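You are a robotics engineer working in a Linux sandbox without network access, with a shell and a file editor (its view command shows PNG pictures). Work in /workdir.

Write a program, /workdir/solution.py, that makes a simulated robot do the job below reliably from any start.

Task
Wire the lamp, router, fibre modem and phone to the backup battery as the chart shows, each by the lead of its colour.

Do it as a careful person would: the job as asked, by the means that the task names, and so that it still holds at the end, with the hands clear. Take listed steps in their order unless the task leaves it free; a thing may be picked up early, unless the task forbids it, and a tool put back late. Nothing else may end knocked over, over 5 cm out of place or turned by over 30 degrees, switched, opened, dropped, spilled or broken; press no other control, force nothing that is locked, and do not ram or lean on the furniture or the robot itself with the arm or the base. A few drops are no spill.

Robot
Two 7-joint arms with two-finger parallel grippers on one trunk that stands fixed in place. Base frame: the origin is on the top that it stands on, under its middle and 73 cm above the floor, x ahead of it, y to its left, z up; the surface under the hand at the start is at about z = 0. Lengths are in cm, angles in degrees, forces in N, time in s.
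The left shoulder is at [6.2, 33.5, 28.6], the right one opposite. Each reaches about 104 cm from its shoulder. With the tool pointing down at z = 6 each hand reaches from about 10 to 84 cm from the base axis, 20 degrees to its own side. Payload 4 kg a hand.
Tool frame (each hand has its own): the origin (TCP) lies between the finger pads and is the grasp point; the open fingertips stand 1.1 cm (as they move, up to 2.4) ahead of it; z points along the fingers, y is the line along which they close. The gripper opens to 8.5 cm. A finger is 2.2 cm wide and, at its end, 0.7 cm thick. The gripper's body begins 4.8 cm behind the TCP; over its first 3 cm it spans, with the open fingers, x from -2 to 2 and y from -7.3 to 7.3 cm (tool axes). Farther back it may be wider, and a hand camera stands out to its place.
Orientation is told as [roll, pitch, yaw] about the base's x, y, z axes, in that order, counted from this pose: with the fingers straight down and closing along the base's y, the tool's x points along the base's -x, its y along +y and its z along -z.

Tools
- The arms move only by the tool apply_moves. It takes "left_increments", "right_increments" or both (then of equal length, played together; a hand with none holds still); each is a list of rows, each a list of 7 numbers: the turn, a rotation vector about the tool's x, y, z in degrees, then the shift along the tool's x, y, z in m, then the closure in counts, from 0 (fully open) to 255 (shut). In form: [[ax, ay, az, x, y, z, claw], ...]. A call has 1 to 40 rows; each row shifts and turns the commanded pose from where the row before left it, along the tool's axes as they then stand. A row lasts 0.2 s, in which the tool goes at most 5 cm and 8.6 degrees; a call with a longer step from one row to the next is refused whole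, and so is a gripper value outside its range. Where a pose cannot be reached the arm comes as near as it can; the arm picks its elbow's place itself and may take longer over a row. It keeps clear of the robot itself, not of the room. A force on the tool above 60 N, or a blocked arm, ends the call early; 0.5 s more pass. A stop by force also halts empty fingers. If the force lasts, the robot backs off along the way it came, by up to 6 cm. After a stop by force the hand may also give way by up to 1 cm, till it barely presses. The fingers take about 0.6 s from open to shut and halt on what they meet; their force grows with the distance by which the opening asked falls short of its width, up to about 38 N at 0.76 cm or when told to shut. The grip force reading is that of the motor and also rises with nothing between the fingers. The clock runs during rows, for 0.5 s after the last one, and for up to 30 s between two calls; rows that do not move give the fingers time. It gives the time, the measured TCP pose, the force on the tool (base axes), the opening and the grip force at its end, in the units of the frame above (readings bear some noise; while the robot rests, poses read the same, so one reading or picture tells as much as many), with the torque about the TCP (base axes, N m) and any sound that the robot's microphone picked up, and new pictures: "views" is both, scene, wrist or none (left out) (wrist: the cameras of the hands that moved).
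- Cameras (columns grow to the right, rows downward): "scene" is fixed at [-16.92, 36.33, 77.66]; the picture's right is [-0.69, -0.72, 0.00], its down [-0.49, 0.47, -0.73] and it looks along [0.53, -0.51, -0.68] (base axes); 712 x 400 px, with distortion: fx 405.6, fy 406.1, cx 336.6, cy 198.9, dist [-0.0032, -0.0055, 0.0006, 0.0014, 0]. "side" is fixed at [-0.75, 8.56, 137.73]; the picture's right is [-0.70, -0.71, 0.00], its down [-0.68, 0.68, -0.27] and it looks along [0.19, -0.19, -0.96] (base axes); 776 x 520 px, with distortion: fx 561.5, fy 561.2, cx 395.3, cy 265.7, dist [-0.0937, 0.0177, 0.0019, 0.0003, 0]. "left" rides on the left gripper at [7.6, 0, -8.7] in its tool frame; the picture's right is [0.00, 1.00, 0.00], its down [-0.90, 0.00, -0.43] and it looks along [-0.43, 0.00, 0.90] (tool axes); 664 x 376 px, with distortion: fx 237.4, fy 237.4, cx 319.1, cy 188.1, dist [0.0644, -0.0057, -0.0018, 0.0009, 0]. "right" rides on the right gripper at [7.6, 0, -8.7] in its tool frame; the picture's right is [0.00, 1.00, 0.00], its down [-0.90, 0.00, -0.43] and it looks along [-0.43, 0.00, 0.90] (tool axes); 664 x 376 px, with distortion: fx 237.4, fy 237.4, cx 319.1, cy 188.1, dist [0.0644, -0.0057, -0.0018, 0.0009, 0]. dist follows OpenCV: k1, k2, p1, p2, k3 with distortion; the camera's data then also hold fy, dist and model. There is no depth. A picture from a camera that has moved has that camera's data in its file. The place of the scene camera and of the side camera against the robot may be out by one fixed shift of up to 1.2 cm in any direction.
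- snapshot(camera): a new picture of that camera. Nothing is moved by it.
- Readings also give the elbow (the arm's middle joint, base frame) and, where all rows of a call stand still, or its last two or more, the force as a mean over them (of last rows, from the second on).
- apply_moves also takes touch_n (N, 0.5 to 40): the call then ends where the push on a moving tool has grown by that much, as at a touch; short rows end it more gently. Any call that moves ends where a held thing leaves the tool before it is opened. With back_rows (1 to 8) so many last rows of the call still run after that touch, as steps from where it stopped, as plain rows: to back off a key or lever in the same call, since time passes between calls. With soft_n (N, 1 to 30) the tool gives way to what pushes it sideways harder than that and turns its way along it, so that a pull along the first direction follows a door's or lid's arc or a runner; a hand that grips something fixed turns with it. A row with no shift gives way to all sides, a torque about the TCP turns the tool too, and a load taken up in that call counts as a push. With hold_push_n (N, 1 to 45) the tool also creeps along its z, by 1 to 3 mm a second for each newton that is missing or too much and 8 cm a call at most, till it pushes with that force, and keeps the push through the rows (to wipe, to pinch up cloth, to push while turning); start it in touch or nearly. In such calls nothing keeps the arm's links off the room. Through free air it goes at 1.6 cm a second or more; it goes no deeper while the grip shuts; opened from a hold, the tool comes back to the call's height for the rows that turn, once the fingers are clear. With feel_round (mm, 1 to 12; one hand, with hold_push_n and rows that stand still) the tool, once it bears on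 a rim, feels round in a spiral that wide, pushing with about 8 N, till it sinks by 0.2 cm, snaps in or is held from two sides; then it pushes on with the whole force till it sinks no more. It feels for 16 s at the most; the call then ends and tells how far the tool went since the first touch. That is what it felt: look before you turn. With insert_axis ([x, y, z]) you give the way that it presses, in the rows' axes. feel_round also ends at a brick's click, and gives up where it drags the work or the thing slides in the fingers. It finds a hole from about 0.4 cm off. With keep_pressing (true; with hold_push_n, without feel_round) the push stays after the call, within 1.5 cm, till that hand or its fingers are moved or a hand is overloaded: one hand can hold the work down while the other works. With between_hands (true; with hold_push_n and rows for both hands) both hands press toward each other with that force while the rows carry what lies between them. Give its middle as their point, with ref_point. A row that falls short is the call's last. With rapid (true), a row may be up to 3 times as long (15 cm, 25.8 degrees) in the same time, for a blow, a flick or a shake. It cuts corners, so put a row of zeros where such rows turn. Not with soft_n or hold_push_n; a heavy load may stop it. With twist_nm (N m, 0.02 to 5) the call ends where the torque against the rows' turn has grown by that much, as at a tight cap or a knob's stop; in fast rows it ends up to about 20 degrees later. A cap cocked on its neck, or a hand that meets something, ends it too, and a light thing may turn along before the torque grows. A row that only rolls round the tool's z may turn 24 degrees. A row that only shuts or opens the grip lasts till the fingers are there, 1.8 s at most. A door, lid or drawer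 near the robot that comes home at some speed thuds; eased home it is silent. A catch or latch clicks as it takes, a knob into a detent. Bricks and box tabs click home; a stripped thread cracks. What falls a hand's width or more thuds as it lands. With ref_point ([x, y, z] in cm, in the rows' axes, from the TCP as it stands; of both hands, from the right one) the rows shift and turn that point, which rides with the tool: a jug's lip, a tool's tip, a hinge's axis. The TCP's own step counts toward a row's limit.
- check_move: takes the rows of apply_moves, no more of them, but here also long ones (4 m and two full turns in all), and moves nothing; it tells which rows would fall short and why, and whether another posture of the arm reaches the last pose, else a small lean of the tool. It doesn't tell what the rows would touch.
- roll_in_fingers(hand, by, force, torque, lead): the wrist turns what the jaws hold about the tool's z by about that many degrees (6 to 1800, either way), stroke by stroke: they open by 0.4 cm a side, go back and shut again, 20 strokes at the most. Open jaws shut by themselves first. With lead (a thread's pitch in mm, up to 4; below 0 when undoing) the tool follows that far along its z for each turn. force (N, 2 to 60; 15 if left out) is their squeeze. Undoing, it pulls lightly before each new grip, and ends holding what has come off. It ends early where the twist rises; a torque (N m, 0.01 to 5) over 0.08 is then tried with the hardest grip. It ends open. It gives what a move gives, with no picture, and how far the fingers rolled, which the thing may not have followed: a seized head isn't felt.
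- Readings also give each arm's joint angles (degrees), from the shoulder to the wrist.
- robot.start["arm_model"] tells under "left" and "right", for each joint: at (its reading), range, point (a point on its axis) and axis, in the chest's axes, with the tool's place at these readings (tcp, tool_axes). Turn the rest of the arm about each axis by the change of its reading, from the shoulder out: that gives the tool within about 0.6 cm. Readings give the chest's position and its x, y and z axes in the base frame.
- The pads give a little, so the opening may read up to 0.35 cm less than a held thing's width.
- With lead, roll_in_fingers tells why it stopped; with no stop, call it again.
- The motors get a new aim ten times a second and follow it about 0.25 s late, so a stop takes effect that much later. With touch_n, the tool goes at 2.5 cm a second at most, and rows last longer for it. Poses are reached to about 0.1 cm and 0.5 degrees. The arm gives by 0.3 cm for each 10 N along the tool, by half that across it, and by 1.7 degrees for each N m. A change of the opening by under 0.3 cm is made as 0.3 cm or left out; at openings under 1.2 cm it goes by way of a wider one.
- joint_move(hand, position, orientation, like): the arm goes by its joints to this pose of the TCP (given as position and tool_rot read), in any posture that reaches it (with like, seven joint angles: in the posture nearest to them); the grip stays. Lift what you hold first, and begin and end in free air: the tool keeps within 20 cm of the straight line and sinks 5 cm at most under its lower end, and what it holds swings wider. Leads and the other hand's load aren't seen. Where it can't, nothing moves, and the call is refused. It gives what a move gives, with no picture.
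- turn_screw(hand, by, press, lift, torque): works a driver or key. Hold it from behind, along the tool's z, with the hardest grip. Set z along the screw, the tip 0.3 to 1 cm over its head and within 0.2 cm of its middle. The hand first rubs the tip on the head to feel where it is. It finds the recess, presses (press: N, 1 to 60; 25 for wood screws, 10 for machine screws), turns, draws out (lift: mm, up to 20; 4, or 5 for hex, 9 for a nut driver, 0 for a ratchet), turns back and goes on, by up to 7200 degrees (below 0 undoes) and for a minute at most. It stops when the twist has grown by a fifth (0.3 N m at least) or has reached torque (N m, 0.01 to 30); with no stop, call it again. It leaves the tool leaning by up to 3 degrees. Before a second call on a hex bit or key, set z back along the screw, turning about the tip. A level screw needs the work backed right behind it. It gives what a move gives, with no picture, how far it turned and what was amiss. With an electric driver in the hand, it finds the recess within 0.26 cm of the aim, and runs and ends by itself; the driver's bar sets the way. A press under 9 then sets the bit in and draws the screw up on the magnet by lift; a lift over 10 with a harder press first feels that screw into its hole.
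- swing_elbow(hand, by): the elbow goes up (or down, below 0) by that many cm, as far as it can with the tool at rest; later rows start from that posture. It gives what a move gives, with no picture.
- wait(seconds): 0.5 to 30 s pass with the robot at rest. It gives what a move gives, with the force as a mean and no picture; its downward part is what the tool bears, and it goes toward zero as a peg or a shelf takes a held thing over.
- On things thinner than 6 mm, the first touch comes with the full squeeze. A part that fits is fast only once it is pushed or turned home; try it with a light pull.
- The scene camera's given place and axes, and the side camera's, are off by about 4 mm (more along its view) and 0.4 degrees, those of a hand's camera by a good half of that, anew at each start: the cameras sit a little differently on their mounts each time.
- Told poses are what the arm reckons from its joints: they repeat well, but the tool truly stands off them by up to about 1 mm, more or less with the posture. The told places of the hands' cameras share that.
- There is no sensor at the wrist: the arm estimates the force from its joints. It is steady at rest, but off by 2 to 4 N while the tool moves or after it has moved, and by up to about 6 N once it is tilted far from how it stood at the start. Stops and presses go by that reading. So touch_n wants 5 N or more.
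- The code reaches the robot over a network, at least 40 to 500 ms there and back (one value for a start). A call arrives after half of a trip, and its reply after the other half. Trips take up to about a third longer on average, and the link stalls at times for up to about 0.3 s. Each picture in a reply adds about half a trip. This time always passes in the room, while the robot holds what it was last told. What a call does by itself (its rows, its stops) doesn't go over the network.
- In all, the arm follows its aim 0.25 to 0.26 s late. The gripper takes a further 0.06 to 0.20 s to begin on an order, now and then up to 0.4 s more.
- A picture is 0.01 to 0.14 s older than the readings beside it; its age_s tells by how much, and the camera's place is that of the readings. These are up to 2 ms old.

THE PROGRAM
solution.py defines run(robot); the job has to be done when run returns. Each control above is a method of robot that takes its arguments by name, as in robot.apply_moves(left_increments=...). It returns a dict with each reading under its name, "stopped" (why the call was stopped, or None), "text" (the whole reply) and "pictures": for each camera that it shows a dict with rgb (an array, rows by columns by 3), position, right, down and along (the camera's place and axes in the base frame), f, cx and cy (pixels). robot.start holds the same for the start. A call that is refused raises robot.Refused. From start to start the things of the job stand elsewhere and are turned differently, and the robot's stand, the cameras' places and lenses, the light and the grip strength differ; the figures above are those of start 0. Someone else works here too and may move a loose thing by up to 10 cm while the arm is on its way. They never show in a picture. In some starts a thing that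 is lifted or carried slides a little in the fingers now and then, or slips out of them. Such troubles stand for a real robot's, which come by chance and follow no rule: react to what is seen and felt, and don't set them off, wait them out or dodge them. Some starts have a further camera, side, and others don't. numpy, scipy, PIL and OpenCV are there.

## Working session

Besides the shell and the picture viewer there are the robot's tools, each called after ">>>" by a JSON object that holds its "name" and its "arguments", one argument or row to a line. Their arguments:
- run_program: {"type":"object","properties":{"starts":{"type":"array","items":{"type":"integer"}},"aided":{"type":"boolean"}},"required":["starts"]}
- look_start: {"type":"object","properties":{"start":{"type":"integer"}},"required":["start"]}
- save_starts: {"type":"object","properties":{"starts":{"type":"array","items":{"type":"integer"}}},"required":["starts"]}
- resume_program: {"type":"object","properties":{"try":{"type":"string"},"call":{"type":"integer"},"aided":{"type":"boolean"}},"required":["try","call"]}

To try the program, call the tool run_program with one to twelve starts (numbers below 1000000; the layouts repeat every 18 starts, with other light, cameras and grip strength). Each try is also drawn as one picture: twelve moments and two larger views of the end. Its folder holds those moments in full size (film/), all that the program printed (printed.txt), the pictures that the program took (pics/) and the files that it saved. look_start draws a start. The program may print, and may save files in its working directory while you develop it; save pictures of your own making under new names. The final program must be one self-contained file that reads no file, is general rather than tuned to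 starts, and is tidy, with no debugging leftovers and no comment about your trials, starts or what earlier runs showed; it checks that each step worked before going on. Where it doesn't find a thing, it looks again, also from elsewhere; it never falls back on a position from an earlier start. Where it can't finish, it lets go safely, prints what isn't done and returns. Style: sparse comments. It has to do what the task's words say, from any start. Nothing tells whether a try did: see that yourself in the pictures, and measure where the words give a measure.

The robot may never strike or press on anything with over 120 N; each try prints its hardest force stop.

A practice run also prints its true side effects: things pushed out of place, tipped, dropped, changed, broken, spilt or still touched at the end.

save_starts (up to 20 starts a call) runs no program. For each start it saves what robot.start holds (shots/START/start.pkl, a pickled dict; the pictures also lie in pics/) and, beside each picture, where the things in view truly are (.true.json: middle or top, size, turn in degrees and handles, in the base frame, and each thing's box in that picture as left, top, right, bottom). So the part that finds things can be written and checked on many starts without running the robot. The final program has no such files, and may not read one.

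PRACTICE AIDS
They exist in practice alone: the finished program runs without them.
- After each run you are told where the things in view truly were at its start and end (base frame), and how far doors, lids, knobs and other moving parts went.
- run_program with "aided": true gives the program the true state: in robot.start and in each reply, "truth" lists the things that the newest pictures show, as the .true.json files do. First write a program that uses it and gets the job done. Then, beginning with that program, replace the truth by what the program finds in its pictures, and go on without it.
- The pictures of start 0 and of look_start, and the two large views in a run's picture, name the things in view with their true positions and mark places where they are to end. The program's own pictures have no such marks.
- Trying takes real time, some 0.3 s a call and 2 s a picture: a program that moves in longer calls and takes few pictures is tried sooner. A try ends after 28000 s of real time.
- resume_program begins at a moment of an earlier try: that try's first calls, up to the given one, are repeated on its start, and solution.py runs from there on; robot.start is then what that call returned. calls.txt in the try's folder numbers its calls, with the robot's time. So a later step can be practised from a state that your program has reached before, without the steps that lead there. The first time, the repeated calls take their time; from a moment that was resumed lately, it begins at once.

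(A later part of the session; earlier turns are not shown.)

View /workdir/view/seq.png

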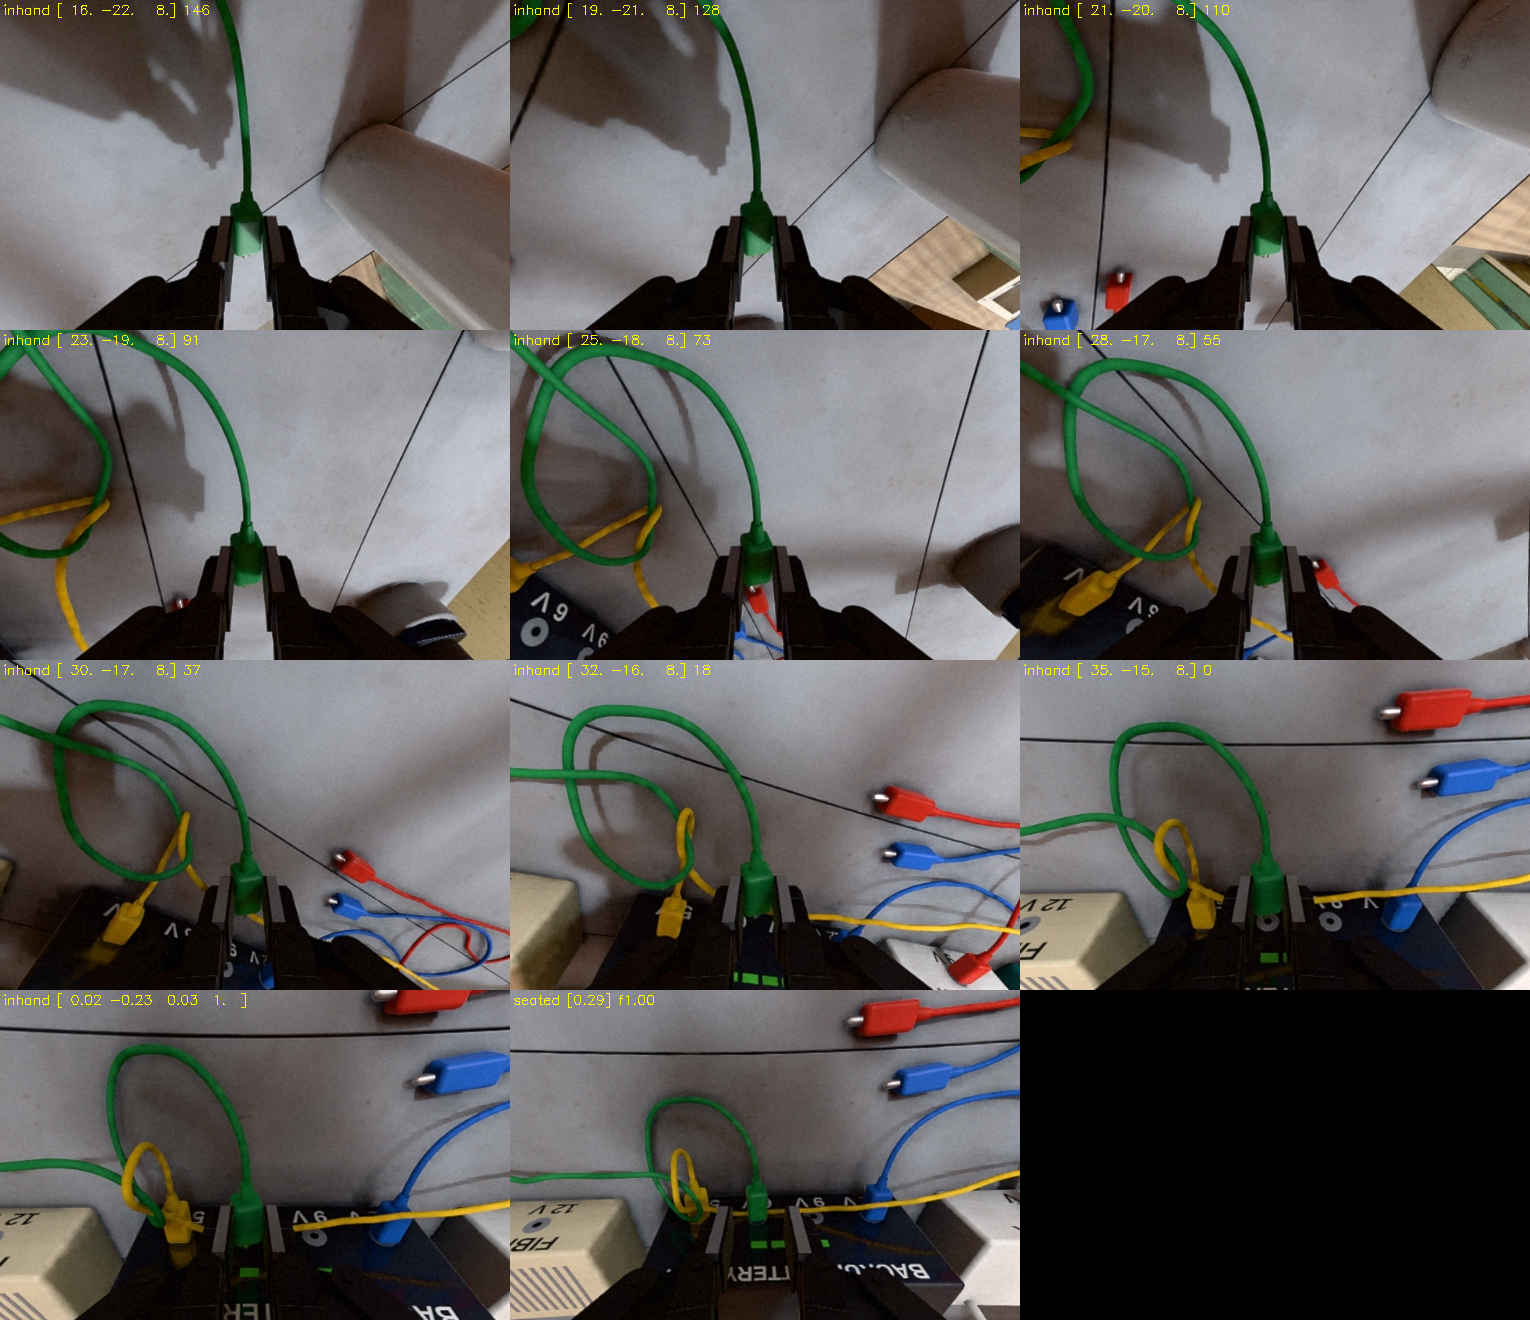

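```bash
cd /workdir && ls dev && wc -l dev/p*.py && cat dev/p8_plan.py
```

```text
base.py
blk.py
build.sh
cam.py
final.py
final_034.py
kin.py
layouts.py
lib.py
mont.py
offline.py
overs.py
p1_core.py
p2_row.py
p3_chart.py
p4_plug.py
p5_room.py
p6_survey.py
p7_grip.py
p8_plan.py
p9_job.py
rep.py
resume.py
resume2.py
seq.py
stats.py
sub.py
t_extra.py
t_probe.py
t_r108.py
t_resume.py
t_survey.py
trace.py
x.py
  381 dev/p1_core.py
  124 dev/p2_row.py
  103 dev/p3_chart.py
  265 dev/p4_plug.py
   48 dev/p5_room.py
  117 dev/p6_survey.py
   88 dev/p7_grip.py
  208 dev/p8_plan.py
  336 dev/p9_job.py
 1670 total
class Planner(Survey):
    """Looks over the leads and works out how to take the next plug."""

    def __init__(self, robot):
        super().__init__(robot)
        self.wiring = {}
        self.table, self.plugs, self.map = [], {}, None
        self.laid = {}  # by colour: the socket that a plug was on its way to, and where it was put down
        self.tried = []  # ways and grips that have not brought a plug away, each with its place

    def times(self, what, place, within=0.8):
        return sum(tried == what and np.linalg.norm(at - place) < within for tried, at in self.tried)

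    def forget(self, place):
        self.tried = [(what, at) for what, at in self.tried if np.linalg.norm(at - place) > 1.5]

    def ends(self, colour):
        return [socket for socket in self.wiring[colour] if socket in self.room.seated]

    def open_ends(self, colour):
        return [socket for socket in self.wiring[colour] if socket not in self.room.seated]

    def before(self, plug):
        return self.room.row.local(plug.middle)[0]

    def look_over(self, arm, aside):
        row = self.room.row
        for before, z, lean in (13, 28, -14), (10, 26, 2):
            view = self.look_from(arm, (row.pose(before, aside, z, lean, arm.side * yaw) for yaw in (0, 20, -20, 40, -40)))
            if view is not None:
                self.table.append(view)
        if not self.table:
            raise Setback("the table could not be looked over")
        self.plugs = {colour: find_plugs(self.table, colour, self.room)[:len(self.open_ends(colour))]
                      for colour in COLOURS if self.open_ends(colour)}
        self.map = LeadMap(self.table, self.room)
        log('plugs', self.plugs)  # DEV

    def search(self, colour):
        """Looks from the sides as well while a loose plug of the colour is not seen clearly."""
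        for arm in self.arm, self.other(self.arm):
            if sum(plug.clear for plug in self.plugs[colour]) < len(self.open_ends(colour)):
                self.look_over(arm, 26 * arm.side)

    def pairs(self, colour):
        """The loose plugs with their sockets, the one to take first in front.

        The left plug of a lead's loop goes to the left socket, as the cable would curl otherwise."""
        plugs = sorted(self.plugs[colour], key=lambda plug: (not plug.clear, self.before(plug)))
        sockets = sorted(self.open_ends(colour), key=lambda socket: self.room.row.local(self.room.sockets[socket])[1])
        meant, place = self.laid.get(colour, (None, None))
        if meant in sockets:
            plugs.sort(key=lambda plug: np.linalg.norm(plug.middle - place))
            sockets.sort(key=lambda socket: socket != meant)
        elif len(plugs) == 2 and np.cross(plugs[0].axes[:, 0] + plugs[1].axes[:, 0],
                                          plugs[0].middle - plugs[1].middle)[2] > 0:
            sockets.reverse()
        return list(zip(plugs, sockets))

    def tethered(self, colour, poses):
        """Whether the lead is long enough for the hand to take these poses."""
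        return all(np.linalg.norm(pose[:3] - self.room.plug_in(socket).middle) < REACH_OF_LEAD
                   for pose in poses for socket in self.ends(colour))

    def routes(self, colour, start, end):
        """Ways to carry a plug between two poses that keep clear of the row and within the lead's length.

        Low ways come first: there a cable slides out from under others, where it would lift them from above."""
        row = self.room.row
        for height, retreat in itertools.product((8.5, 13, 19), (0, 4)):
            lifted, above = [
                raised(shifted(pose, -row.inward * np.clip(10 - row.local(pose[:3])[0], 0, 2 + retreat)), height)
                for pose in (drawn_back(start, 4), end)]
            route = [drawn_back(start, 4), lifted, shifted((lifted + above) / 2, -row.inward * retreat), above, end]
            if self.tethered(colour, route[1:]) and self.room.clearance(between(route[:-1], 2.0, 10.0), 1.6) > 0.4:
                yield route

    def carrier(self, colour, plug, style, goal):
        """The arm and the route that take a plug to a goal most easily, or None."""
        pose = grip_pose(plug, style)
        end = Hold(pose, plug, style).pose_for(goal, pose[5])
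        best = (0.15, None)
        for arm in self.arm, self.other(self.arm):
            if min(arm.ease([pose]), arm.ease([end])) > best[0]:
                for route in self.routes(colour, pose, end):
                    ease = arm.ease([drawn_back(pose, HOVER), pose, *route])
                    if ease > 0.5:
                        return arm, route
                    if ease > best[0]:
                        best = (ease, (arm, route))
        return best[1]

    def fits(self, plug, style):
        """Whether this grip is new for the place, and the hand has room for it."""
        pose = grip_pose(plug, style)
        others = [other for plugs in self.plugs.values() for other in plugs
                  if np.linalg.norm(other.middle - plug.middle) > 1.2]
        return (not self.times(style, plug.middle) and fingers_fit(pose, style, others)
                and self.room.clearance([drawn_back(pose, by) for by in np.linspace(0, HOVER, 6)], style.opening) > 0.25)

    def clutter(self, plug):
        span = np.arange(-3.5, 3.6, 0.25)
        return self.map.clutter(plug.place(grid(np.zeros(3), [1, 0, 0], [0, 1, 0], span, span)))

    def free_spots(self, colour, socket, plug):
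        """Bare places to lay down a plug, first those from which it can go straight to its socket."""
        row, spots = self.room.row, []
        for before, aside, share in itertools.product(range(9, 24, 2), range(-30, 31, 3), (0, 0.5, 1)):
            spot = Plug(np.r_[row.at(before, aside, PLUG_HALF[2]), 0, 0, plug.yaw + share * wrap(row.yaw - plug.yaw)])
            move = np.linalg.norm(spot.middle - plug.middle)
            if move > 5:
                spots.append((200 * self.clutter(spot) + 0.4 * move + 0.2 * abs(aside) + 2 * share, spot))
        spots = cheapest(spots, 40)
        goal = self.room.plug_in(socket, STANDOFF)
        good = list(itertools.islice((spot for spot in spots if self.carrier(colour, spot, UPRIGHT[0], goal)), 4))
        return [Plug(raised(spot.pose, plug.middle[2])) for spot in good + spots[:5]]

    def tug_spots(self, colour, handle, distance, plug):
        """Places for a stretch of cable, so far from its plug, that trail the plug onto bare table."""
        row, spots = self.room.row, []
        for before, aside in itertools.product(range(12, 31, 2), range(-36, 37, 3)):
            place = row.at(before, aside, CABLE_HEIGHT)
            way, move = plug - place, np.linalg.norm(place - handle.middle)
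            if move > 5 and all(np.linalg.norm(place - self.room.plug_in(end).middle) < LEAD - distance - 4
                                for end in self.ends(colour)):
                spot = Plug([*place, 0, 0, bearing(way)])
                trailed = Plug(shifted(spot.pose, min(distance, np.linalg.norm(way)) * spot.axes[:, 0]))
                spots.append((200 * self.clutter(trailed) + 50 * self.clutter(spot) + 0.3 * move
                              + 0.04 * abs(wrap(spot.yaw - handle.yaw)) + 2 * max(CLOSE + 2 - self.before(trailed), 0)
                              + 2 * max(distance + 6 - np.linalg.norm(way), 0), spot))
        return cheapest(spots, 8)

    def aside_spots(self, colour, handle):
        """Places beside a stretch of cable that do not pull it tight."""
        def length(spot):
            return sum(np.linalg.norm(spot.middle - self.room.plug_in(end).middle) for end in self.ends(colour))

        spots = [Plug(shifted(handle.pose, shift * handle.axes[:, 1])) for shift in (6, -6, 4, -4)]
        return [spot for spot in spots if length(spot) < max(LEAD - 7, length(handle)) and self.before(spot) > 5]

    def plan_direct(self, colour, socket, plug):
        for style in UPRIGHT + BANKED + [style._replace(floor=ABOVE_CABLES) for style in UPRIGHT + BANKED[:4]]:
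            if uncrowded(self.table, colour, plug, style) and self.fits(plug, style):
                if way := self.carrier(colour, plug, style, self.room.plug_in(socket, STANDOFF)):
                    return Plan("direct", colour, socket, plug, style, *way)

    def plan_shift(self, kind, colour, socket, plug, styles, find_spots):
        spots = None
        for style in styles:
            if self.fits(plug, style) and any(arm.ease([grip_pose(plug, style)]) > 0.3 for arm in self.arms):
                spots = find_spots() if spots is None else spots
                for spot in spots:
                    if way := self.carrier(colour, plug, style, spot):
                        return Plan(kind, colour, socket, plug, style, *way)

    def plan_move(self, colour, socket, plug):
        for floor in LOW, ABOVE_CABLES:
            if uncrowded(self.table, colour, plug, Style(0, floor=floor, opening=2.6)):
                styles = (Style(*tilt, floor=floor, opening=2.6) for tilt in TILTS if floor == LOW or abs(tilt[1]) < 20)
                if plan := self.plan_shift("move", colour, socket, plug, styles,
                                           lambda: self.free_spots(colour, socket, plug)):
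                    return plan

    def plan_free(self, colour, socket, place, own):
        """Pulls a plug clear by one of its own cable's handles, or moves aside a cable that lies on it."""
        options = [(60 * clutter + 0.7 * distance, (colour, handle, distance)) for clutter, handle, distance in own]
        for other in COLOURS:
            if other != colour and self.map.shows(other, place):
                options += [(60 * clutter + distance + 4, (other, handle, distance))
                            for track in self.map.tracks_from(other, place)
                            for clutter, handle, distance in self.map.handles(other, track[:20])]
        options = [(cost + 6 * self.times("pinch", option[1].middle, 2.5), option) for cost, option in options]
        for held, handle, distance in cheapest(options, 12):
            if held == colour:
                plan = self.plan_shift("tug", held, socket, handle, PINCHES,
                                       lambda: self.tug_spots(held, handle, distance, place))
            else:
                plan = self.plan_shift("tug", held, None, handle, PINCHES, lambda: self.aside_spots(held, handle))
            if plan:
                self.tried.append(("pinch", handle.middle))
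                return plan

    def plan_tug(self, colour, socket, plug):
        track = self.map.follow(colour, plug.place([-2, 0, 0]), plug.yaw + 180, 28)
        tracks = [track] if plug.clear and len(track) > 6 else self.map.tracks_from(colour, plug.middle)
        return self.plan_free(colour, socket, plug.middle,
                              [handle for track in tracks for handle in self.map.handles(colour, track)])

    def plan(self, colour):
        """Straight to the socket if possible; else the plug is first moved, or freed from the cables.

        A plug close before the row goes first, as the seated plugs would later be in its way.
        One that is not seen at all is looked for at the end of the cable from its seated twin."""
        pairs = self.pairs(colour)
        urgent = any(self.before(plug) < CLOSE for plug, _ in pairs[:1])
        options = [((self.times(way, plug.middle, 1.5) // 2, urgent * k), (way, plug, socket))
                   for way in (self.plan_direct, self.plan_move, self.plan_tug) for k, (plug, socket) in enumerate(pairs)]
        for way, plug, socket in cheapest(options, len(options)):
            if plan := way(colour, socket, plug):
                self.tried += [(way, plug.middle), (plan.style, plan.plug.middle)]
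                return plan
        for end in self.ends(colour):
            if track := self.map.track_from_socket(colour, end)[::-1]:
                place = pairs[0][0].middle if pairs else track[0]
                return self.plan_free(colour, self.open_ends(colour)[0], place,
                                      self.map.handles(colour, track, LEAD - 2.5 - 0.5 * len(track)))
```

```bash
cd /workdir && cat dev/p9_job.py && cat dev/p7_grip.py
```

```text
class Job(Planner):
    """Carries out the plans, checks each step and recovers from those that fail."""

    def __init__(self, robot):
        super().__init__(robot)
        self.plan_in_hand, self.hold = None, None
        self.unchecked, self.jammed = set(), set()
        self.attempts = collections.Counter()

    def near(self, pose, away=0.0):
        """A pose drawn back along the fingers, with its yaw counted as the hand's is."""
        pose = drawn_back(pose, away)
        pose[5] = self.arm.aim[5] + wrap(pose[5] - self.arm.aim[5])
        return pose

    def outward(self, pose, least):
        """A pose moved away from the row until it is at least so far before it."""
        return shifted(pose, -self.room.row.inward * max(least - self.room.row.local(pose[:3])[0], 0))

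    def side_view(self):
        """A view from beside the hand's place, which shows a plug's height and tilt."""
        arm, back = self.arm, self.arm.aim.copy()
        for reach, drop in (10, 3), (-10, 3), (7, 0), (-7, 0):
            aside = shifted(back, reach * heading(back[5] + 90) - drop * UP)
            if (arm.reaches(aside) and self.room.clearance(between([back, aside], 2.0, 10.0), arm.width) > 0.8
                    and arm.chain.ease(arm.joints[None], [back, aside])[0] > 0.3):
                arm.go(aside)
                view = arm.look()
                arm.go(back)
                return [view]
        return []

    def locate(self, plan):
        """The plug's pose from close by, with the hand ending just over it."""
        arm, colour, views = self.arm, plan.colour, [self.arm.look()]
        plug = fit_plug(views, colour, plan.plug.pose, LYING)
        log('high', plug, np.round(crowding(views, colour, plug, plan.style), 2), f'bw{backwards(views, colour, plug):.2f}')  # DEV
        if (plug.filled - plug.spilt < 0.4 or np.linalg.norm(plug.middle - plan.plug.middle) > 1.2
                or abs(wrap(plug.yaw - plan.plug.yaw)) > 25
                or plan.kind == "direct" and backwards(views, colour, plug) > 0.5):
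            raise Setback(f"the {colour} plug is not where it was")
        side = self.side_view()
        arm.go(self.near(grip_pose(plug, plan.style), 3.5), touch_n=10)
        views += side + [arm.look()]
        free = fit_plug(views, colour, plug.pose, [0.5, 0.5, 0.5, 10, 10 * len(side), 10])
        flat = fit_plug(views, colour, plug.pose, [0.5, 0.5, 0, 0, 0, 10])
        log('low', flat, 'free', free)  # DEV
        if free.filled - free.spilt < 0.4:
            raise Setback(f"the {colour} plug has moved")
        steepest = np.degrees(np.arcsin(np.clip((free.middle[2] - 0.72) / 1.25, 0, 0.5)))
        pitch = np.clip(free.pose[4], -steepest, steepest)
        return Plug([*free.middle, 0, pitch, free.yaw]) if free.middle[2] > 0.95 or abs(pitch) > 7 else flat

    def locate_cable(self, plan):
        view, handle = self.arm.look(), plan.plug
        offsets = np.arange(-2.0, 2.01, 0.05)
        tint = view.sample(view.tints[plan.colour],
                           grid(handle.middle, *handle.axes.T[:2], np.arange(-1, 1.1, 0.1), offsets))
        profile = ndimage.gaussian_filter1d(tint.mean(1), 3)
        best = np.argmax(profile * (1 - 0.3 * np.abs(offsets)))
        if profile[best] < 0.3:
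            raise Setback(f"the {plan.colour} lead is not where it was")
        return Plug(shifted(handle.pose, offsets[best] * handle.axes[:, 1]))

    def grasp(self, plan, plug):
        arm, pose = self.arm, self.near(grip_pose(plug, plan.style))
        arm.go(self.near(pose, 2.5), touch_n=10)
        unloaded = arm.force[2]
        arm.move(pose, step=0.4, touch_n=8)
        if arm.off(pose) > 0.35 or plan.kind != "tug" and arm.force[2] - unloaded > 4.5:
            raise Setback(f"a finger met something beside the {plan.colour} plug")
        arm.jaws(0)
        least, most = {"move": (1.0, 2.4), "tug": (0.05, 0.6)}.get(
            plan.kind, (1.35, 2.4 if plan.style.floor == LOW else 1.8))
        if not least < arm.width < most:
            raise Setback(f"the fingers did not close on the {plan.colour} lead alone")
        plug = Plug(raised(plug.pose, max(plug.middle[2], arm.width / 2 - 0.05)))  # it may stand on an edge
        self.plan_in_hand, self.hold = plan, Hold(arm.pose, plug, plan.style)
        arm.heard.discard("snap")

    def let_go(self):
        """Opens the fingers and leaves outward, as things may overhang the row."""
        arm = self.arm
        self.hold, arm.wary = None, True
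        arm.jaws(2.0 if arm.width < 1 else 2.8)
        clear = drawn_back(arm.aim, 2.5)
        arm.move(clear, self.outward(raised(clear, clear[2] + 3), 6.5), touch_n=SNAG)

    def lay_down(self, pose):
        arm, plan = self.arm, self.plan_in_hand
        arm.move(raised(pose, pose[2] + 2), touch_n=SNAG)
        arm.move(raised(arm.aim, pose[2] + 0.1), step=0.4, touch_n=7)
        if plan.socket is not None:
            self.laid[plan.colour] = plan.socket, arm.pose[:3]
        self.let_go()

    def put_aside(self):
        """Lays down what the hand holds on a bare place nearby, well before the row."""
        arm, row, plug = self.arm, self.room.row, self.hold.plug_at(self.arm.pose)
        back = self.outward(arm.aim, 6.5)
        high = max(back[2], 8.5)
        (before, aside), level = row.local(back[:3]), self.plan_in_hand.plug.middle[2]
        spots = [Plug(np.r_[row.at(max(before + out, CLOSE + 0.5), aside + along, level), 0, 0, plug.yaw])
                 for out in range(-4, 11, 2) for along in range(-8, 9, 2)]
        for spot in sorted(spots, key=lambda spot: 200 * self.clutter(spot)
                                  + np.linalg.norm((spot.middle - plug.middle)[:2])):
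            pose = self.hold.pose_for(spot, arm.aim[5])
            path = [back, raised(back, high), raised(pose, high), pose]
            if (arm.reaches(pose) and self.tethered(self.plan_in_hand.colour, [pose])
                    and self.room.clearance([pose], 2.8) > 0.4 and arm.chain.ease(arm.joints[None], path)[0] > 0.1):
                if not arm.move(*path[:-1], touch_n=SNAG):
                    arm.move(self.outward(shifted(arm.aim, 4 * arm.pull()), 6.5), touch_n=SNAG)
                    pose = raised(arm.aim, pose[2])
                return self.lay_down(pose)
        self.lay_down(raised(back, TIP + 0.3))

    def stands_out(self, colour, socket):
        """How far a plug stands out of its socket: infinite if it is not there, not a number if that can't be seen."""
        view, home = self.arm.look(), self.room.plug_in(socket)
        body = home.place([[[x, y, 0] for x in (-1.2, -0.8, -0.4) for y in (-0.5, 0, 0.5)]])
        own, hidden_part = view.sample(view.deep_tints[colour], body).mean(), foreign(view, colour, body).mean()
        out = overhang(view, colour, home, -1)
        log('seated', [round(float(out), 2)], f'f{own:.2f}')  # DEV
        if own < 0.6 * (1 - hidden_part):
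            return np.inf
        return min(out, 0.8) if out > -0.35 else np.nan

    def push_home(self, colour, socket, forces=PUSHES):
        """Pushes the held plug until it snaps in. One that has never snapped is drawn out again."""
        arm, inward = self.arm, self.room.row.inward
        for force in forces:
            arm.press(inward, force)
            log('pushed', force, [round(float((self.hold.plug_at(arm.pose).middle - self.room.plug_in(socket).middle) @ inward), 2)], "snap" in arm.heard)  # DEV
            if "snap" in arm.heard:
                self.room.seated.add(socket)
                self.laid.pop(colour, None)
                break
        if socket not in self.room.seated:
            self.jammed.add(socket)
            arm.move(shifted(arm.aim, -STANDOFF * inward), step=0.3, touch_n=40)
            raise Setback(f"the {colour} plug would not go home")
        self.let_go()

    def wipe(self, start):
        """Draws the held plug's pin down the face beside its socket, to sweep off a cable that may hang there."""
        arm, row = self.arm, self.room.row
        top = shifted(start, APPROACH * UP + 0.9 * row.along)
        arm.go(top, touch_n=SNAG)
        arm.move(shifted(top, (STANDOFF - PIN + 0.35) * row.inward), step=0.2, touch_n=6)
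        arm.move(shifted(arm.aim, -(APPROACH + 2.2) * UP), step=0.5, touch_n=10)
        arm.go(shifted(arm.aim, -1.5 * row.inward), start, touch_n=SNAG)

    def insert(self, colour, socket):
        """Lines the pin up, feels for the hole if it meets the rim, and pushes the plug home.

        It comes down close to the face, so that a cable across the way ends up under the plug and not ahead of it."""
        arm, hold, room, inward = self.arm, self.hold, self.room, self.room.row.inward
        miss = np.zeros(3)

        def at(out, above=0.0):
            return shifted(hold.pose_for(room.plug_in(socket, out), arm.aim[5]), miss + above * UP)

        def gap():
            return (room.plug_in(socket).middle - hold.plug_at(arm.pose).middle) @ inward

        def pin_off():
            off = hold.plug_at(arm.pose).place([PLUG_HALF[0] + PIN / 2, 0, 0]) - room.sockets[socket]
            return off - inward * (off @ inward)

        arm.go(at(STANDOFF, APPROACH), touch_n=SNAG)
        view, plug = arm.look(), hold.plug_at(arm.pose)
        log('inhand', np.array([sideways(view, colour, plug), overhang(view, colour, plug, 1), overhang(view, colour, plug, -1), boot_shows(view, colour, plug, 0)]))  # DEV
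        if arm.width < 1.0 or not pin_ahead(view, colour, plug) or abs(overhang(view, colour, plug, -1)) > 0.45:
            raise Setback(f"the {colour} plug slid in the fingers")
        hold.offset[1] = np.clip(sideways(view, colour, plug), -0.25, 0.25)
        if socket in self.jammed:
            self.wipe(at(STANDOFF))
        else:
            arm.go(at(PIN + 0.5, APPROACH), touch_n=SNAG)
        arm.go(at(PIN + 0.5), step=1.0, touch_n=SNAG)
        self.unchecked.add(socket)
        miss -= 0.4 * pin_off()
        arm.move(at(PIN + 0.3), at(-0.1), step=0.2, touch_n=6)
        log('touch', pin_off() - gap() * inward)  # DEV
        if (rim := gap()) > 0.75:
            arm.play([arm.aim] * 2, hold_push_n=10, feel_round=5, insert_axis=(inward @ axes_of(arm.aim)).tolist())
            log('felt', pin_off() - gap() * inward)  # DEV
            if gap() > np.clip(rim - 0.2, 0.75, 0.9):
                arm.move(at(STANDOFF), touch_n=30)
                raise Setback(f"the {colour} plug missed its socket")
            miss = pin_off()
            arm.move(at(gap()))
        self.push_home(colour, socket)
        if self.stands_out(colour, socket) < HOME:
            self.unchecked.discard(socket)

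    def carry_out(self, plan):
        arm, pose = plan.arm, grip_pose(plan.plug, plan.style)
        self.bring(arm, [drawn_back(pose, HOVER), pose, *plan.route], plan.style.opening)
        self.grasp(plan, self.locate_cable(plan) if plan.kind == "tug" else self.locate(plan))
        if plan.kind == "direct":
            view, plug = arm.look(), self.hold.plug_at(arm.pose)
            log('gripped', np.array([overhang(view, plan.colour, plug, 1), overhang(view, plan.colour, plug, -1), boot_shows(view, plan.colour, plug, 0)]))  # DEV
            if not pin_ahead(view, plan.colour, plug):
                raise Setback(f"the {plan.colour} plug is not held with its pin ahead")
        turn = np.r_[np.zeros(5), 360 * np.round((arm.aim[5] - plan.route[0][5]) / 360)]
        route = [pose + turn for pose in plan.route]
        arm.go(route[0], step=0.25, touch_n=SNAG)
        arm.go(*route[1:-1], touch_n=SNAG)
        if plan.kind == "direct":
            self.insert(plan.colour, plan.socket)
        else:
            self.lay_down(route[-1])
        if plan.kind != "tug":
            self.forget(plan.plug.middle)

    def urgency(self, colour):
        """Every lead gets one end in before any is finished, and those with the least slack are finished first.

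        So a plug seldom has to be carried out over a finished lead that lies on its cable."""
        for plug, _ in self.pairs(colour)[:1]:
            if not self.ends(colour):
                return self.attempts[colour] // 8, 0, self.before(plug)
        return self.attempts[colour] // 8, 1, -np.linalg.norm(np.subtract(*self.room.sockets[list(self.wiring[colour])]))

    def connect_next(self):
        log('ROUND')  # DEV
        self.table = []
        self.look_over(self.arm, 4 * self.arm.side)
        for colour in sorted(self.plugs, key=self.urgency):
            self.attempts[colour] += 1
            self.search(colour)
            t0 = time.process_time()  # DEV
            log('CONNECT', colour, 9)  # DEV
            if plan := self.plan(colour):
                log('plan', plan.kind + '_other' * (plan.socket is None), plan.arm.name, plan.plug, tuple(plan.style), f'{time.process_time() - t0:.1f}s', 'socket', plan.socket if plan.socket is not None else 9)  # DEV
                return self.carry_out(plan)
        raise Setback("no loose plug can be taken hold of")

    def inspect(self, socket):
        """Looks whether a socket has its plug, and presses it again: a pull on its cable may have eased it out."""
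        colour = next(colour for colour, sockets in self.wiring.items() if socket in sockets)
        log('INSPECT', colour, socket)  # DEV
        home = self.room.plug_in(socket)
        for arm, style in itertools.product((self.arm, self.other(self.arm)), UPRIGHT[1::2]):
            pose = grip_pose(home, style)
            path = [self.outward(drawn_back(pose, 6), 6.5), pose]
            if arm.ease(path) > 0.15:
                break
        self.bring(arm, path, 3.0)
        out = self.stands_out(colour, socket)
        if out == np.inf:
            self.room.seated.discard(socket)
        else:
            fast = socket in self.room.seated and not out > HOME
            if socket in self.room.seated:
                self.unchecked.discard(socket)
            plug = self.room.plug_in(socket, np.fmax(out, 0))
            self.grasp(Plan("press", colour, socket, Plug(raised(plug.pose, PLUG_HALF[2])), style, arm, []), plug)
            self.push_home(colour, socket, PUSHES[:1] if fast else PUSHES)
        self.unchecked.discard(socket)

    def shake_off(self):
        """Sheds a cable that has caught on a finger: the hand gives way, opens and turns that finger away from the pull."""
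        arm, pull = self.arm, self.arm.pull()
        low = self.outward(np.r_[(arm.aim[:3] + 5 * pull)[:2], 9, 0, 0, arm.aim[5]], 10)
        if self.room.clearance([(arm.aim + low) / 2, low]) < 0.5:
            low = raised(self.outward(low, 13), 15)
        arm.move(low, touch_n=2 * SNAG)
        arm.jaws(OPEN)
        joints, across = arm.joints[None], bearing(pull) - low[5]
        for turn in sorted(wrap([across - 90, across + 90]), key=abs, reverse=True):
            for share in 1, 0.75, 0.5:
                turned = low + np.r_[np.zeros(5), share * turn]
                path = [low, turned, raised(turned, 24)]
                if arm.chain.ease(joints, path)[0] > 0.1 and self.room.clearance(between(path, 2.0, 10.0)) > 0.5:
                    log('shake', turn, share)  # DEV
                    if arm.move(*path[1:], touch_n=SNAG):
                        return
                    arm.move(raised(arm.aim, low[2]), low, touch_n=2 * SNAG)
                    break

    def recover(self):
        """Frees the hand and lifts it."""
        if self.hold is not None and self.arm.width > 0.05:
            self.put_aside()
        elif self.arm.aim[2] < OVER - 5 or self.hold is not None:
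            self.let_go()
        if self.arm.stopped and self.wiring:
            log('SETBACK shake off')  # DEV
            self.shake_off()
        for arm in self.arms:
            if arm.barred:
                arm.give_room()

    def attempt(self, step, *arguments):
        try:
            step(*arguments)
        except TROUBLES:
            log('SETBACK', sys.exc_info()[1], '' if sys.exc_info()[0] is Setback else traceback.format_exc())  # DEV
            self.recover()

    def popped(self):
        return any("pop" in arm.heard for arm in self.arms)

    def work(self):
        self.wiring = self.survey()
        seated, everything = self.room.seated, set(range(len(self.room.sockets)))
        for _ in range(ROUNDS):
            if seated != everything:
                self.attempt(self.connect_next)
            if seated == everything or self.popped():
                self.unchecked |= seated
                self.left.heard, self.right.heard = set(), set()
            for socket in sorted(self.unchecked, key=lambda socket: -self.arm.side * self.room.sockets[socket][1]):
                self.attempt(self.inspect, socket)
            if seated == everything and not self.unchecked:
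                self.attempt(self.arm.park)
                if not self.popped():
                    return

    def undone(self):
        if not self.wiring:
            return ["no lead is plugged in"]
        return [f"the {colour} lead is not plugged into {end}" for colour, sockets in self.wiring.items()
                for socket, end in zip(sockets, ("the battery", "its device")) if socket not in self.room.seated]


def run(robot):
    job = Job(robot)
    for step in job.work, job.recover, job.left.park, job.right.park:
        try:
            step()
        except TROUBLES as trouble:
            print("Trouble:", trouble)
    print("Not done: " + "; ".join(job.undone()) if job.undone() else "All four leads are plugged in.")
TIP = 2.43  # from the TCP to the fingertips when they hold a plug
STANDOFF = PIN + 1.8
APPROACH = 2.5  # above the socket, and above a cable that lies across seated plugs
HOVER = 10.5
LEANS = (11, 8)  # enough to keep the wrist off the devices
HOME = 0.3  # a seated plug seems to stand out less than this
PUSHES = (28, 40, 40)
ROUNDS = 56
REACH_OF_LEAD = 48.5
CLOSE = 8.0  # a plug this near to the row is in the way of those to be seated
LOW, ABOVE_CABLES = 0.1, 0.55

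# lean and bank tilt the hand along and across the plug, turn swaps its sides, back moves it toward the boot,
# floor is the fingertips' height over the table.
Style = collections.namedtuple("Style", "lean bank turn back floor opening", defaults=(0, 0, 0.2, LOW, 3.4))
TILTS = [(lean, bank, turn) for bank in (0, 14, -14, 24, -24) for lean in (0, -15, 15, 30) for turn in (0, 180)]
UPRIGHT = [Style(lean, opening=opening) for lean in LEANS for opening in (3.4, 2.6)]
BANKED = [Style(lean, side * bank, opening=2.6) for bank in (7, 14, 20) for side in (1, -1) for lean in LEANS]
PINCHES = [Style(*tilt, back=0, floor=0, opening=2.0) for tilt in TILTS if abs(tilt[1]) < 20]
Plan = collections.namedtuple("Plan", "kind colour socket plug style arm route")


def cheapest(entries, count):
    return [item for _, item in sorted(entries, key=lambda entry: entry[0])[:count]]


def drawn_back(pose, by):
    return shifted(pose, -by * axes_of(pose)[:, 2])


def grip_pose(plug, style):
    plug = plug.rolled(style.bank)
    hand = Rotation.from_euler("xyz", [plug.pose[3:], [0, -style.lean, style.turn]], degrees=True)
    pose = np.r_[plug.place([-style.back, 0, 0]), (hand[0] * hand[1]).as_euler("xyz", degrees=True)]
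    axes = axes_of(pose)
    lowest = pose[2] + (CORNERS * [1.1, style.opening / 2 + 0.7, 0] @ axes[2]).min()
    return drawn_back(pose, TIP - min((style.floor - lowest) / axes[2, 2], 0.6))


class Hold:
    """How a plug sits in the fingers."""

    def __init__(self, pose, plug, style):
        axes, plug = axes_of(pose), plug.rolled(style.bank)
        self.offset = (plug.middle - pose[:3]) @ axes * [1, 0, 1]
        self.axes = axes.T @ plug.axes

    def plug_at(self, pose):
        axes = axes_of(pose)
        return Plug(np.r_[pose[:3] + axes @ self.offset,
                          Rotation.from_matrix(axes @ self.axes).as_euler("xyz", degrees=True)])

    def pose_for(self, plug, yaw):
        """The hand's pose that puts the plug there, with its yaw counted near the one given."""
        axes = plug.axes @ self.axes.T
        pose = np.r_[plug.middle - axes @ self.offset, Rotation.from_matrix(axes @ DOWN).as_euler("xyz", degrees=True)]
        pose[5] = yaw + wrap(pose[5] - yaw)
        return pose


def painted(view, points, colours=COLOURS):
    return np.max([view.sample(view.tints[colour], points[None])[0] for colour in colours], 0) > 0.5


def crowding(views, colour, plug, style):
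    """The share of the fingers' places beside a plug that leads take up, and of its top that they cover."""
    along = np.linspace(-1.3, 1.3, 9) - style.back
    beside = plug.place([[x, side * y, -0.5] for x in along for side in (-1, 1)
                         for y in np.arange(1.0, style.opening / 2 + 0.9, 0.2)])
    above = plug.place([[x, y, 1.0 if abs(x) < 1.5 else 0.4] for x in along for y in (-0.4, 0, 0.4)])
    view = min(views, key=lambda view: unit(plug.middle - view.position)[2] + 2 * hidden(view, plug.middle))
    others = [other for other in COLOURS if other != colour]
    own = painted(view, beside, [colour]) & (plug.outside(view, view.project(beside)) > 2.0)
    return (own | painted(view, beside, others)).mean(), painted(view, above, others).mean()


def uncrowded(views, colour, plug, style):
    beside, above = crowding(views, colour, plug, style)
    return above < 0.06 and (beside < 0.03 or style.floor > LOW) and plug.clear and plug.spilt < 0.3


def fingers_fit(pose, style, neighbours):
    """Whether the open fingers stay off the other plugs."""
    points = pose[:3] + hand_points(style.opening) @ axes_of(pose).T
    return all((np.abs((points - other.middle) @ other.axes) - PLUG_HALF - [0.7, 0, 0]).max(1).min() > 0.25
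               for other in neighbours)
```

```bash
cd /workdir && cat dev/t_resume.py dev/build.sh dev/final.py; ls; ls runs 2>/dev/null | tail
```

```text
def _survey(self):
    sockets = np.array([[41.526, -4.939, 3.504], [41.539, -9.943, 3.499], [41.553, -14.949, 3.498], [41.567, -19.956, 3.494], [41.491, 24.573, 3.5], [41.508, 9.067, 3.503], [41.539, -33.471, 3.5], [41.555, -48.504, 3.502]])
    self.room = Room(Row(sockets[:4].mean(0), 0.05141861685221428), sockets, self.arms)
    self.left.mount, self.right.mount = np.array([[0.068, -0.183, 0.123, -0.053, -0.125, -0.045], [0.237, 0.15, -0.033, 0.107, -0.111, 0.181]])
    self.room.seated = set(map(int, "03457".strip("-")))
    self.arm = self.left
    for arm in self.arms:
        arm.claw = claw_for(arm.width)
    return {'yellow':(3,4),'red':(1,5),'blue':(0,6),'green':(2,7)}
Job.survey = _survey
_run = run
def run(robot):
    for k, v in {'arm_model': {'left': {'at': [18.19, 36.33, -23.53, 58.25, 13.69, 87.8, 141.95], 'range': [[-175.0, 175.0], [-126.0, 126.0], [-175.0, 175.0], [2.0, 145.0], [-175.0, 175.0], [-117.0, 117.0], [-175.0, 175.0]], 'point': [[6.0, 33.0, -12.83], [6.17, 33.51, 0.0], [18.21, 30.23, 16.95], [29.67, 25.84, 34.05], [45.7, 12.52, 33.41], [54.03, 5.98, 33.0], [54.02, 5.96, 16.26]], 'axis': [[0.0, 0.0, -1.0], [0.3121, 0.95, 0.0], [0.5629, -0.1849, 0.8056], [0.5917, 0.7707, -0.2365], [0.787, -0.6158, -0.0381], [0.6162, 0.7876, 0.0], [0.0002, -0.0002, -1.0]], 'slides': [False, False, False, False, False, False, False], 'tcp': [54.02, 5.96, 2.05], 'tool_axes': [[-1.0, 0.0, -0.0002], [0.0, 1.0, -0.0002], [0.0002, -0.0002, -1.0]]}, 'right': {'at': [18.05, 19.93, 57.49, 76.58, -16.73, 92.28, -142.87], 'range': [[-175.0, 175.0], [-126.0, 126.0], [-175.0, 175.0], [2.0, 145.0], [-175.0, 175.0], [-117.0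, 117.0], [-175.0, 175.0]], 'point': [[6.0, -33.0, -12.83], [6.17, -33.51, 0.0], [13.18, -31.9, 19.78], [20.37, -29.19, 39.38], [37.35, -41.28, 40.03], [45.8, -47.66, 40.45], [45.82, -47.64, 23.7]], 'axis': [[0.0, 0.0, 1.0], [-0.3098, 0.9508, 0.0], [-0.3241, -0.1056, -0.9401], [0.5873, 0.7566, -0.2875], [-0.7966, 0.6032, -0.04], [0.6037, 0.7972, 0.0002], [-0.0003, 0.0, 1.0]], 'slides': [False, False, False, False, False, False, False], 'tcp': [45.82, -47.64, 9.5], 'tool_axes': [[-1.0, 0.0001, -0.0003], [0.0001, 1.0, 0.0], [0.0003, 0.0, -1.0]]}}, 'chest axes': [[1.0, 0.0, 0.0], [0.0, 1.0, 0.0], [0.0, 0.0, 1.0]], 'chest position': [0.0, -0.0, 28.59]}.items():
        robot.start.setdefault(k, v)
    _run(robot)
#!/bin/bash
# usage: build.sh [test file]
cd /workdir/dev
cat p1_core.py trace.py p[2-9]_*.py $1 > ../solution.py
python3 -m py_compile ../solution.py && wc -l ../solution.py
import glob,re,ast,collections,py_compile
text=''.join(open(f).read() for f in sorted(glob.glob('/workdir/dev/p[0-9]_*.py')))
lines=[l for l in text.split('\n') if not l.endswith('# DEV')]
text='\n'.join(lines).rstrip('\n')+'\n'
text=re.sub(r'\n{3,}(?= )','\n\n',text)
text=re.sub(r'\n{4,}','\n\n\n',text)
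open('/workdir/solution.py','w').write(text)
py_compile.compile('/workdir/solution.py',doraise=True)
tree=ast.parse(text)
loads=collections.Counter(n.id for n in ast.walk(tree) if isinstance(n,ast.Name) and isinstance(n.ctx,ast.Load))
attrs=collections.Counter(n.attr for n in ast.walk(tree) if isinstance(n,ast.Attribute) and isinstance(n.ctx,ast.Load))
import builtins
defined=set(dir(builtins))
for n in ast.walk(tree):
    if isinstance(n,(ast.FunctionDef,ast.ClassDef)):
        defined.add(n.name)
        if not loads[n.name] and not attrs[n.name] and not n.name.startswith('__') and n.name!='run': print('unused def',n.name)
    if isinstance(n,ast.Name) and isinstance(n.ctx,ast.Store):
        defined.add(n.id)
    if isinstance(n,ast.arg): defined.add(n.arg)
    if isinstance(n,ast.ExceptHandler) and n.name: defined.add(n.name)
    if isinstance(n,ast.alias):
        defined.add(n.asname or n.name)
        if not loads[n.asname or n.name]: print('unused import',n.name)
    if isinstance(n,ast.Attribute) and isinstance(n.ctx,ast.Store) and not attrs[n.attr]: print('unused attr',n.attr)
print('undefined',set(loads)-defined)
for n in tree.body:
    if isinstance(n,ast.Assign):
        for t in ast.walk(n.targets[0]):
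            if isinstance(t,ast.Name) and not loads[t.id]: print('unused global',t.id)
for f in ast.walk(tree):
    if isinstance(f,ast.FunctionDef):
        ld={n.id for n in ast.walk(f) if isinstance(n,ast.Name) and isinstance(n.ctx,ast.Load)}
        st={n.id for n in ast.walk(f) if isinstance(n,ast.Name) and isinstance(n.ctx,ast.Store)}|{a.arg for a in f.args.args}
        if st-ld-{'_','self'}: print('unused in',f.name,st-ld-{'_','self'})
print(len(text.split('\n')),'lines; longest',max(map(len,text.split('\n'))),'; over 130:',sum(len(l)>130 for l in text.split('\n')))
print('leftovers',re.findall(r'.*(?:\blog\(|trace|DEV|open\(|pickle|truth|\btime\b).*',text))
__pycache__
dev
dev_015
dev_031
dev_032
dev_033
dev_034
pics
runs
shots
solution.py
start0
view
037_start144
038_start103
038_start104
038_start107
038_start108
038_start109
038_start110
038_start153
038_start162
039_start108
```

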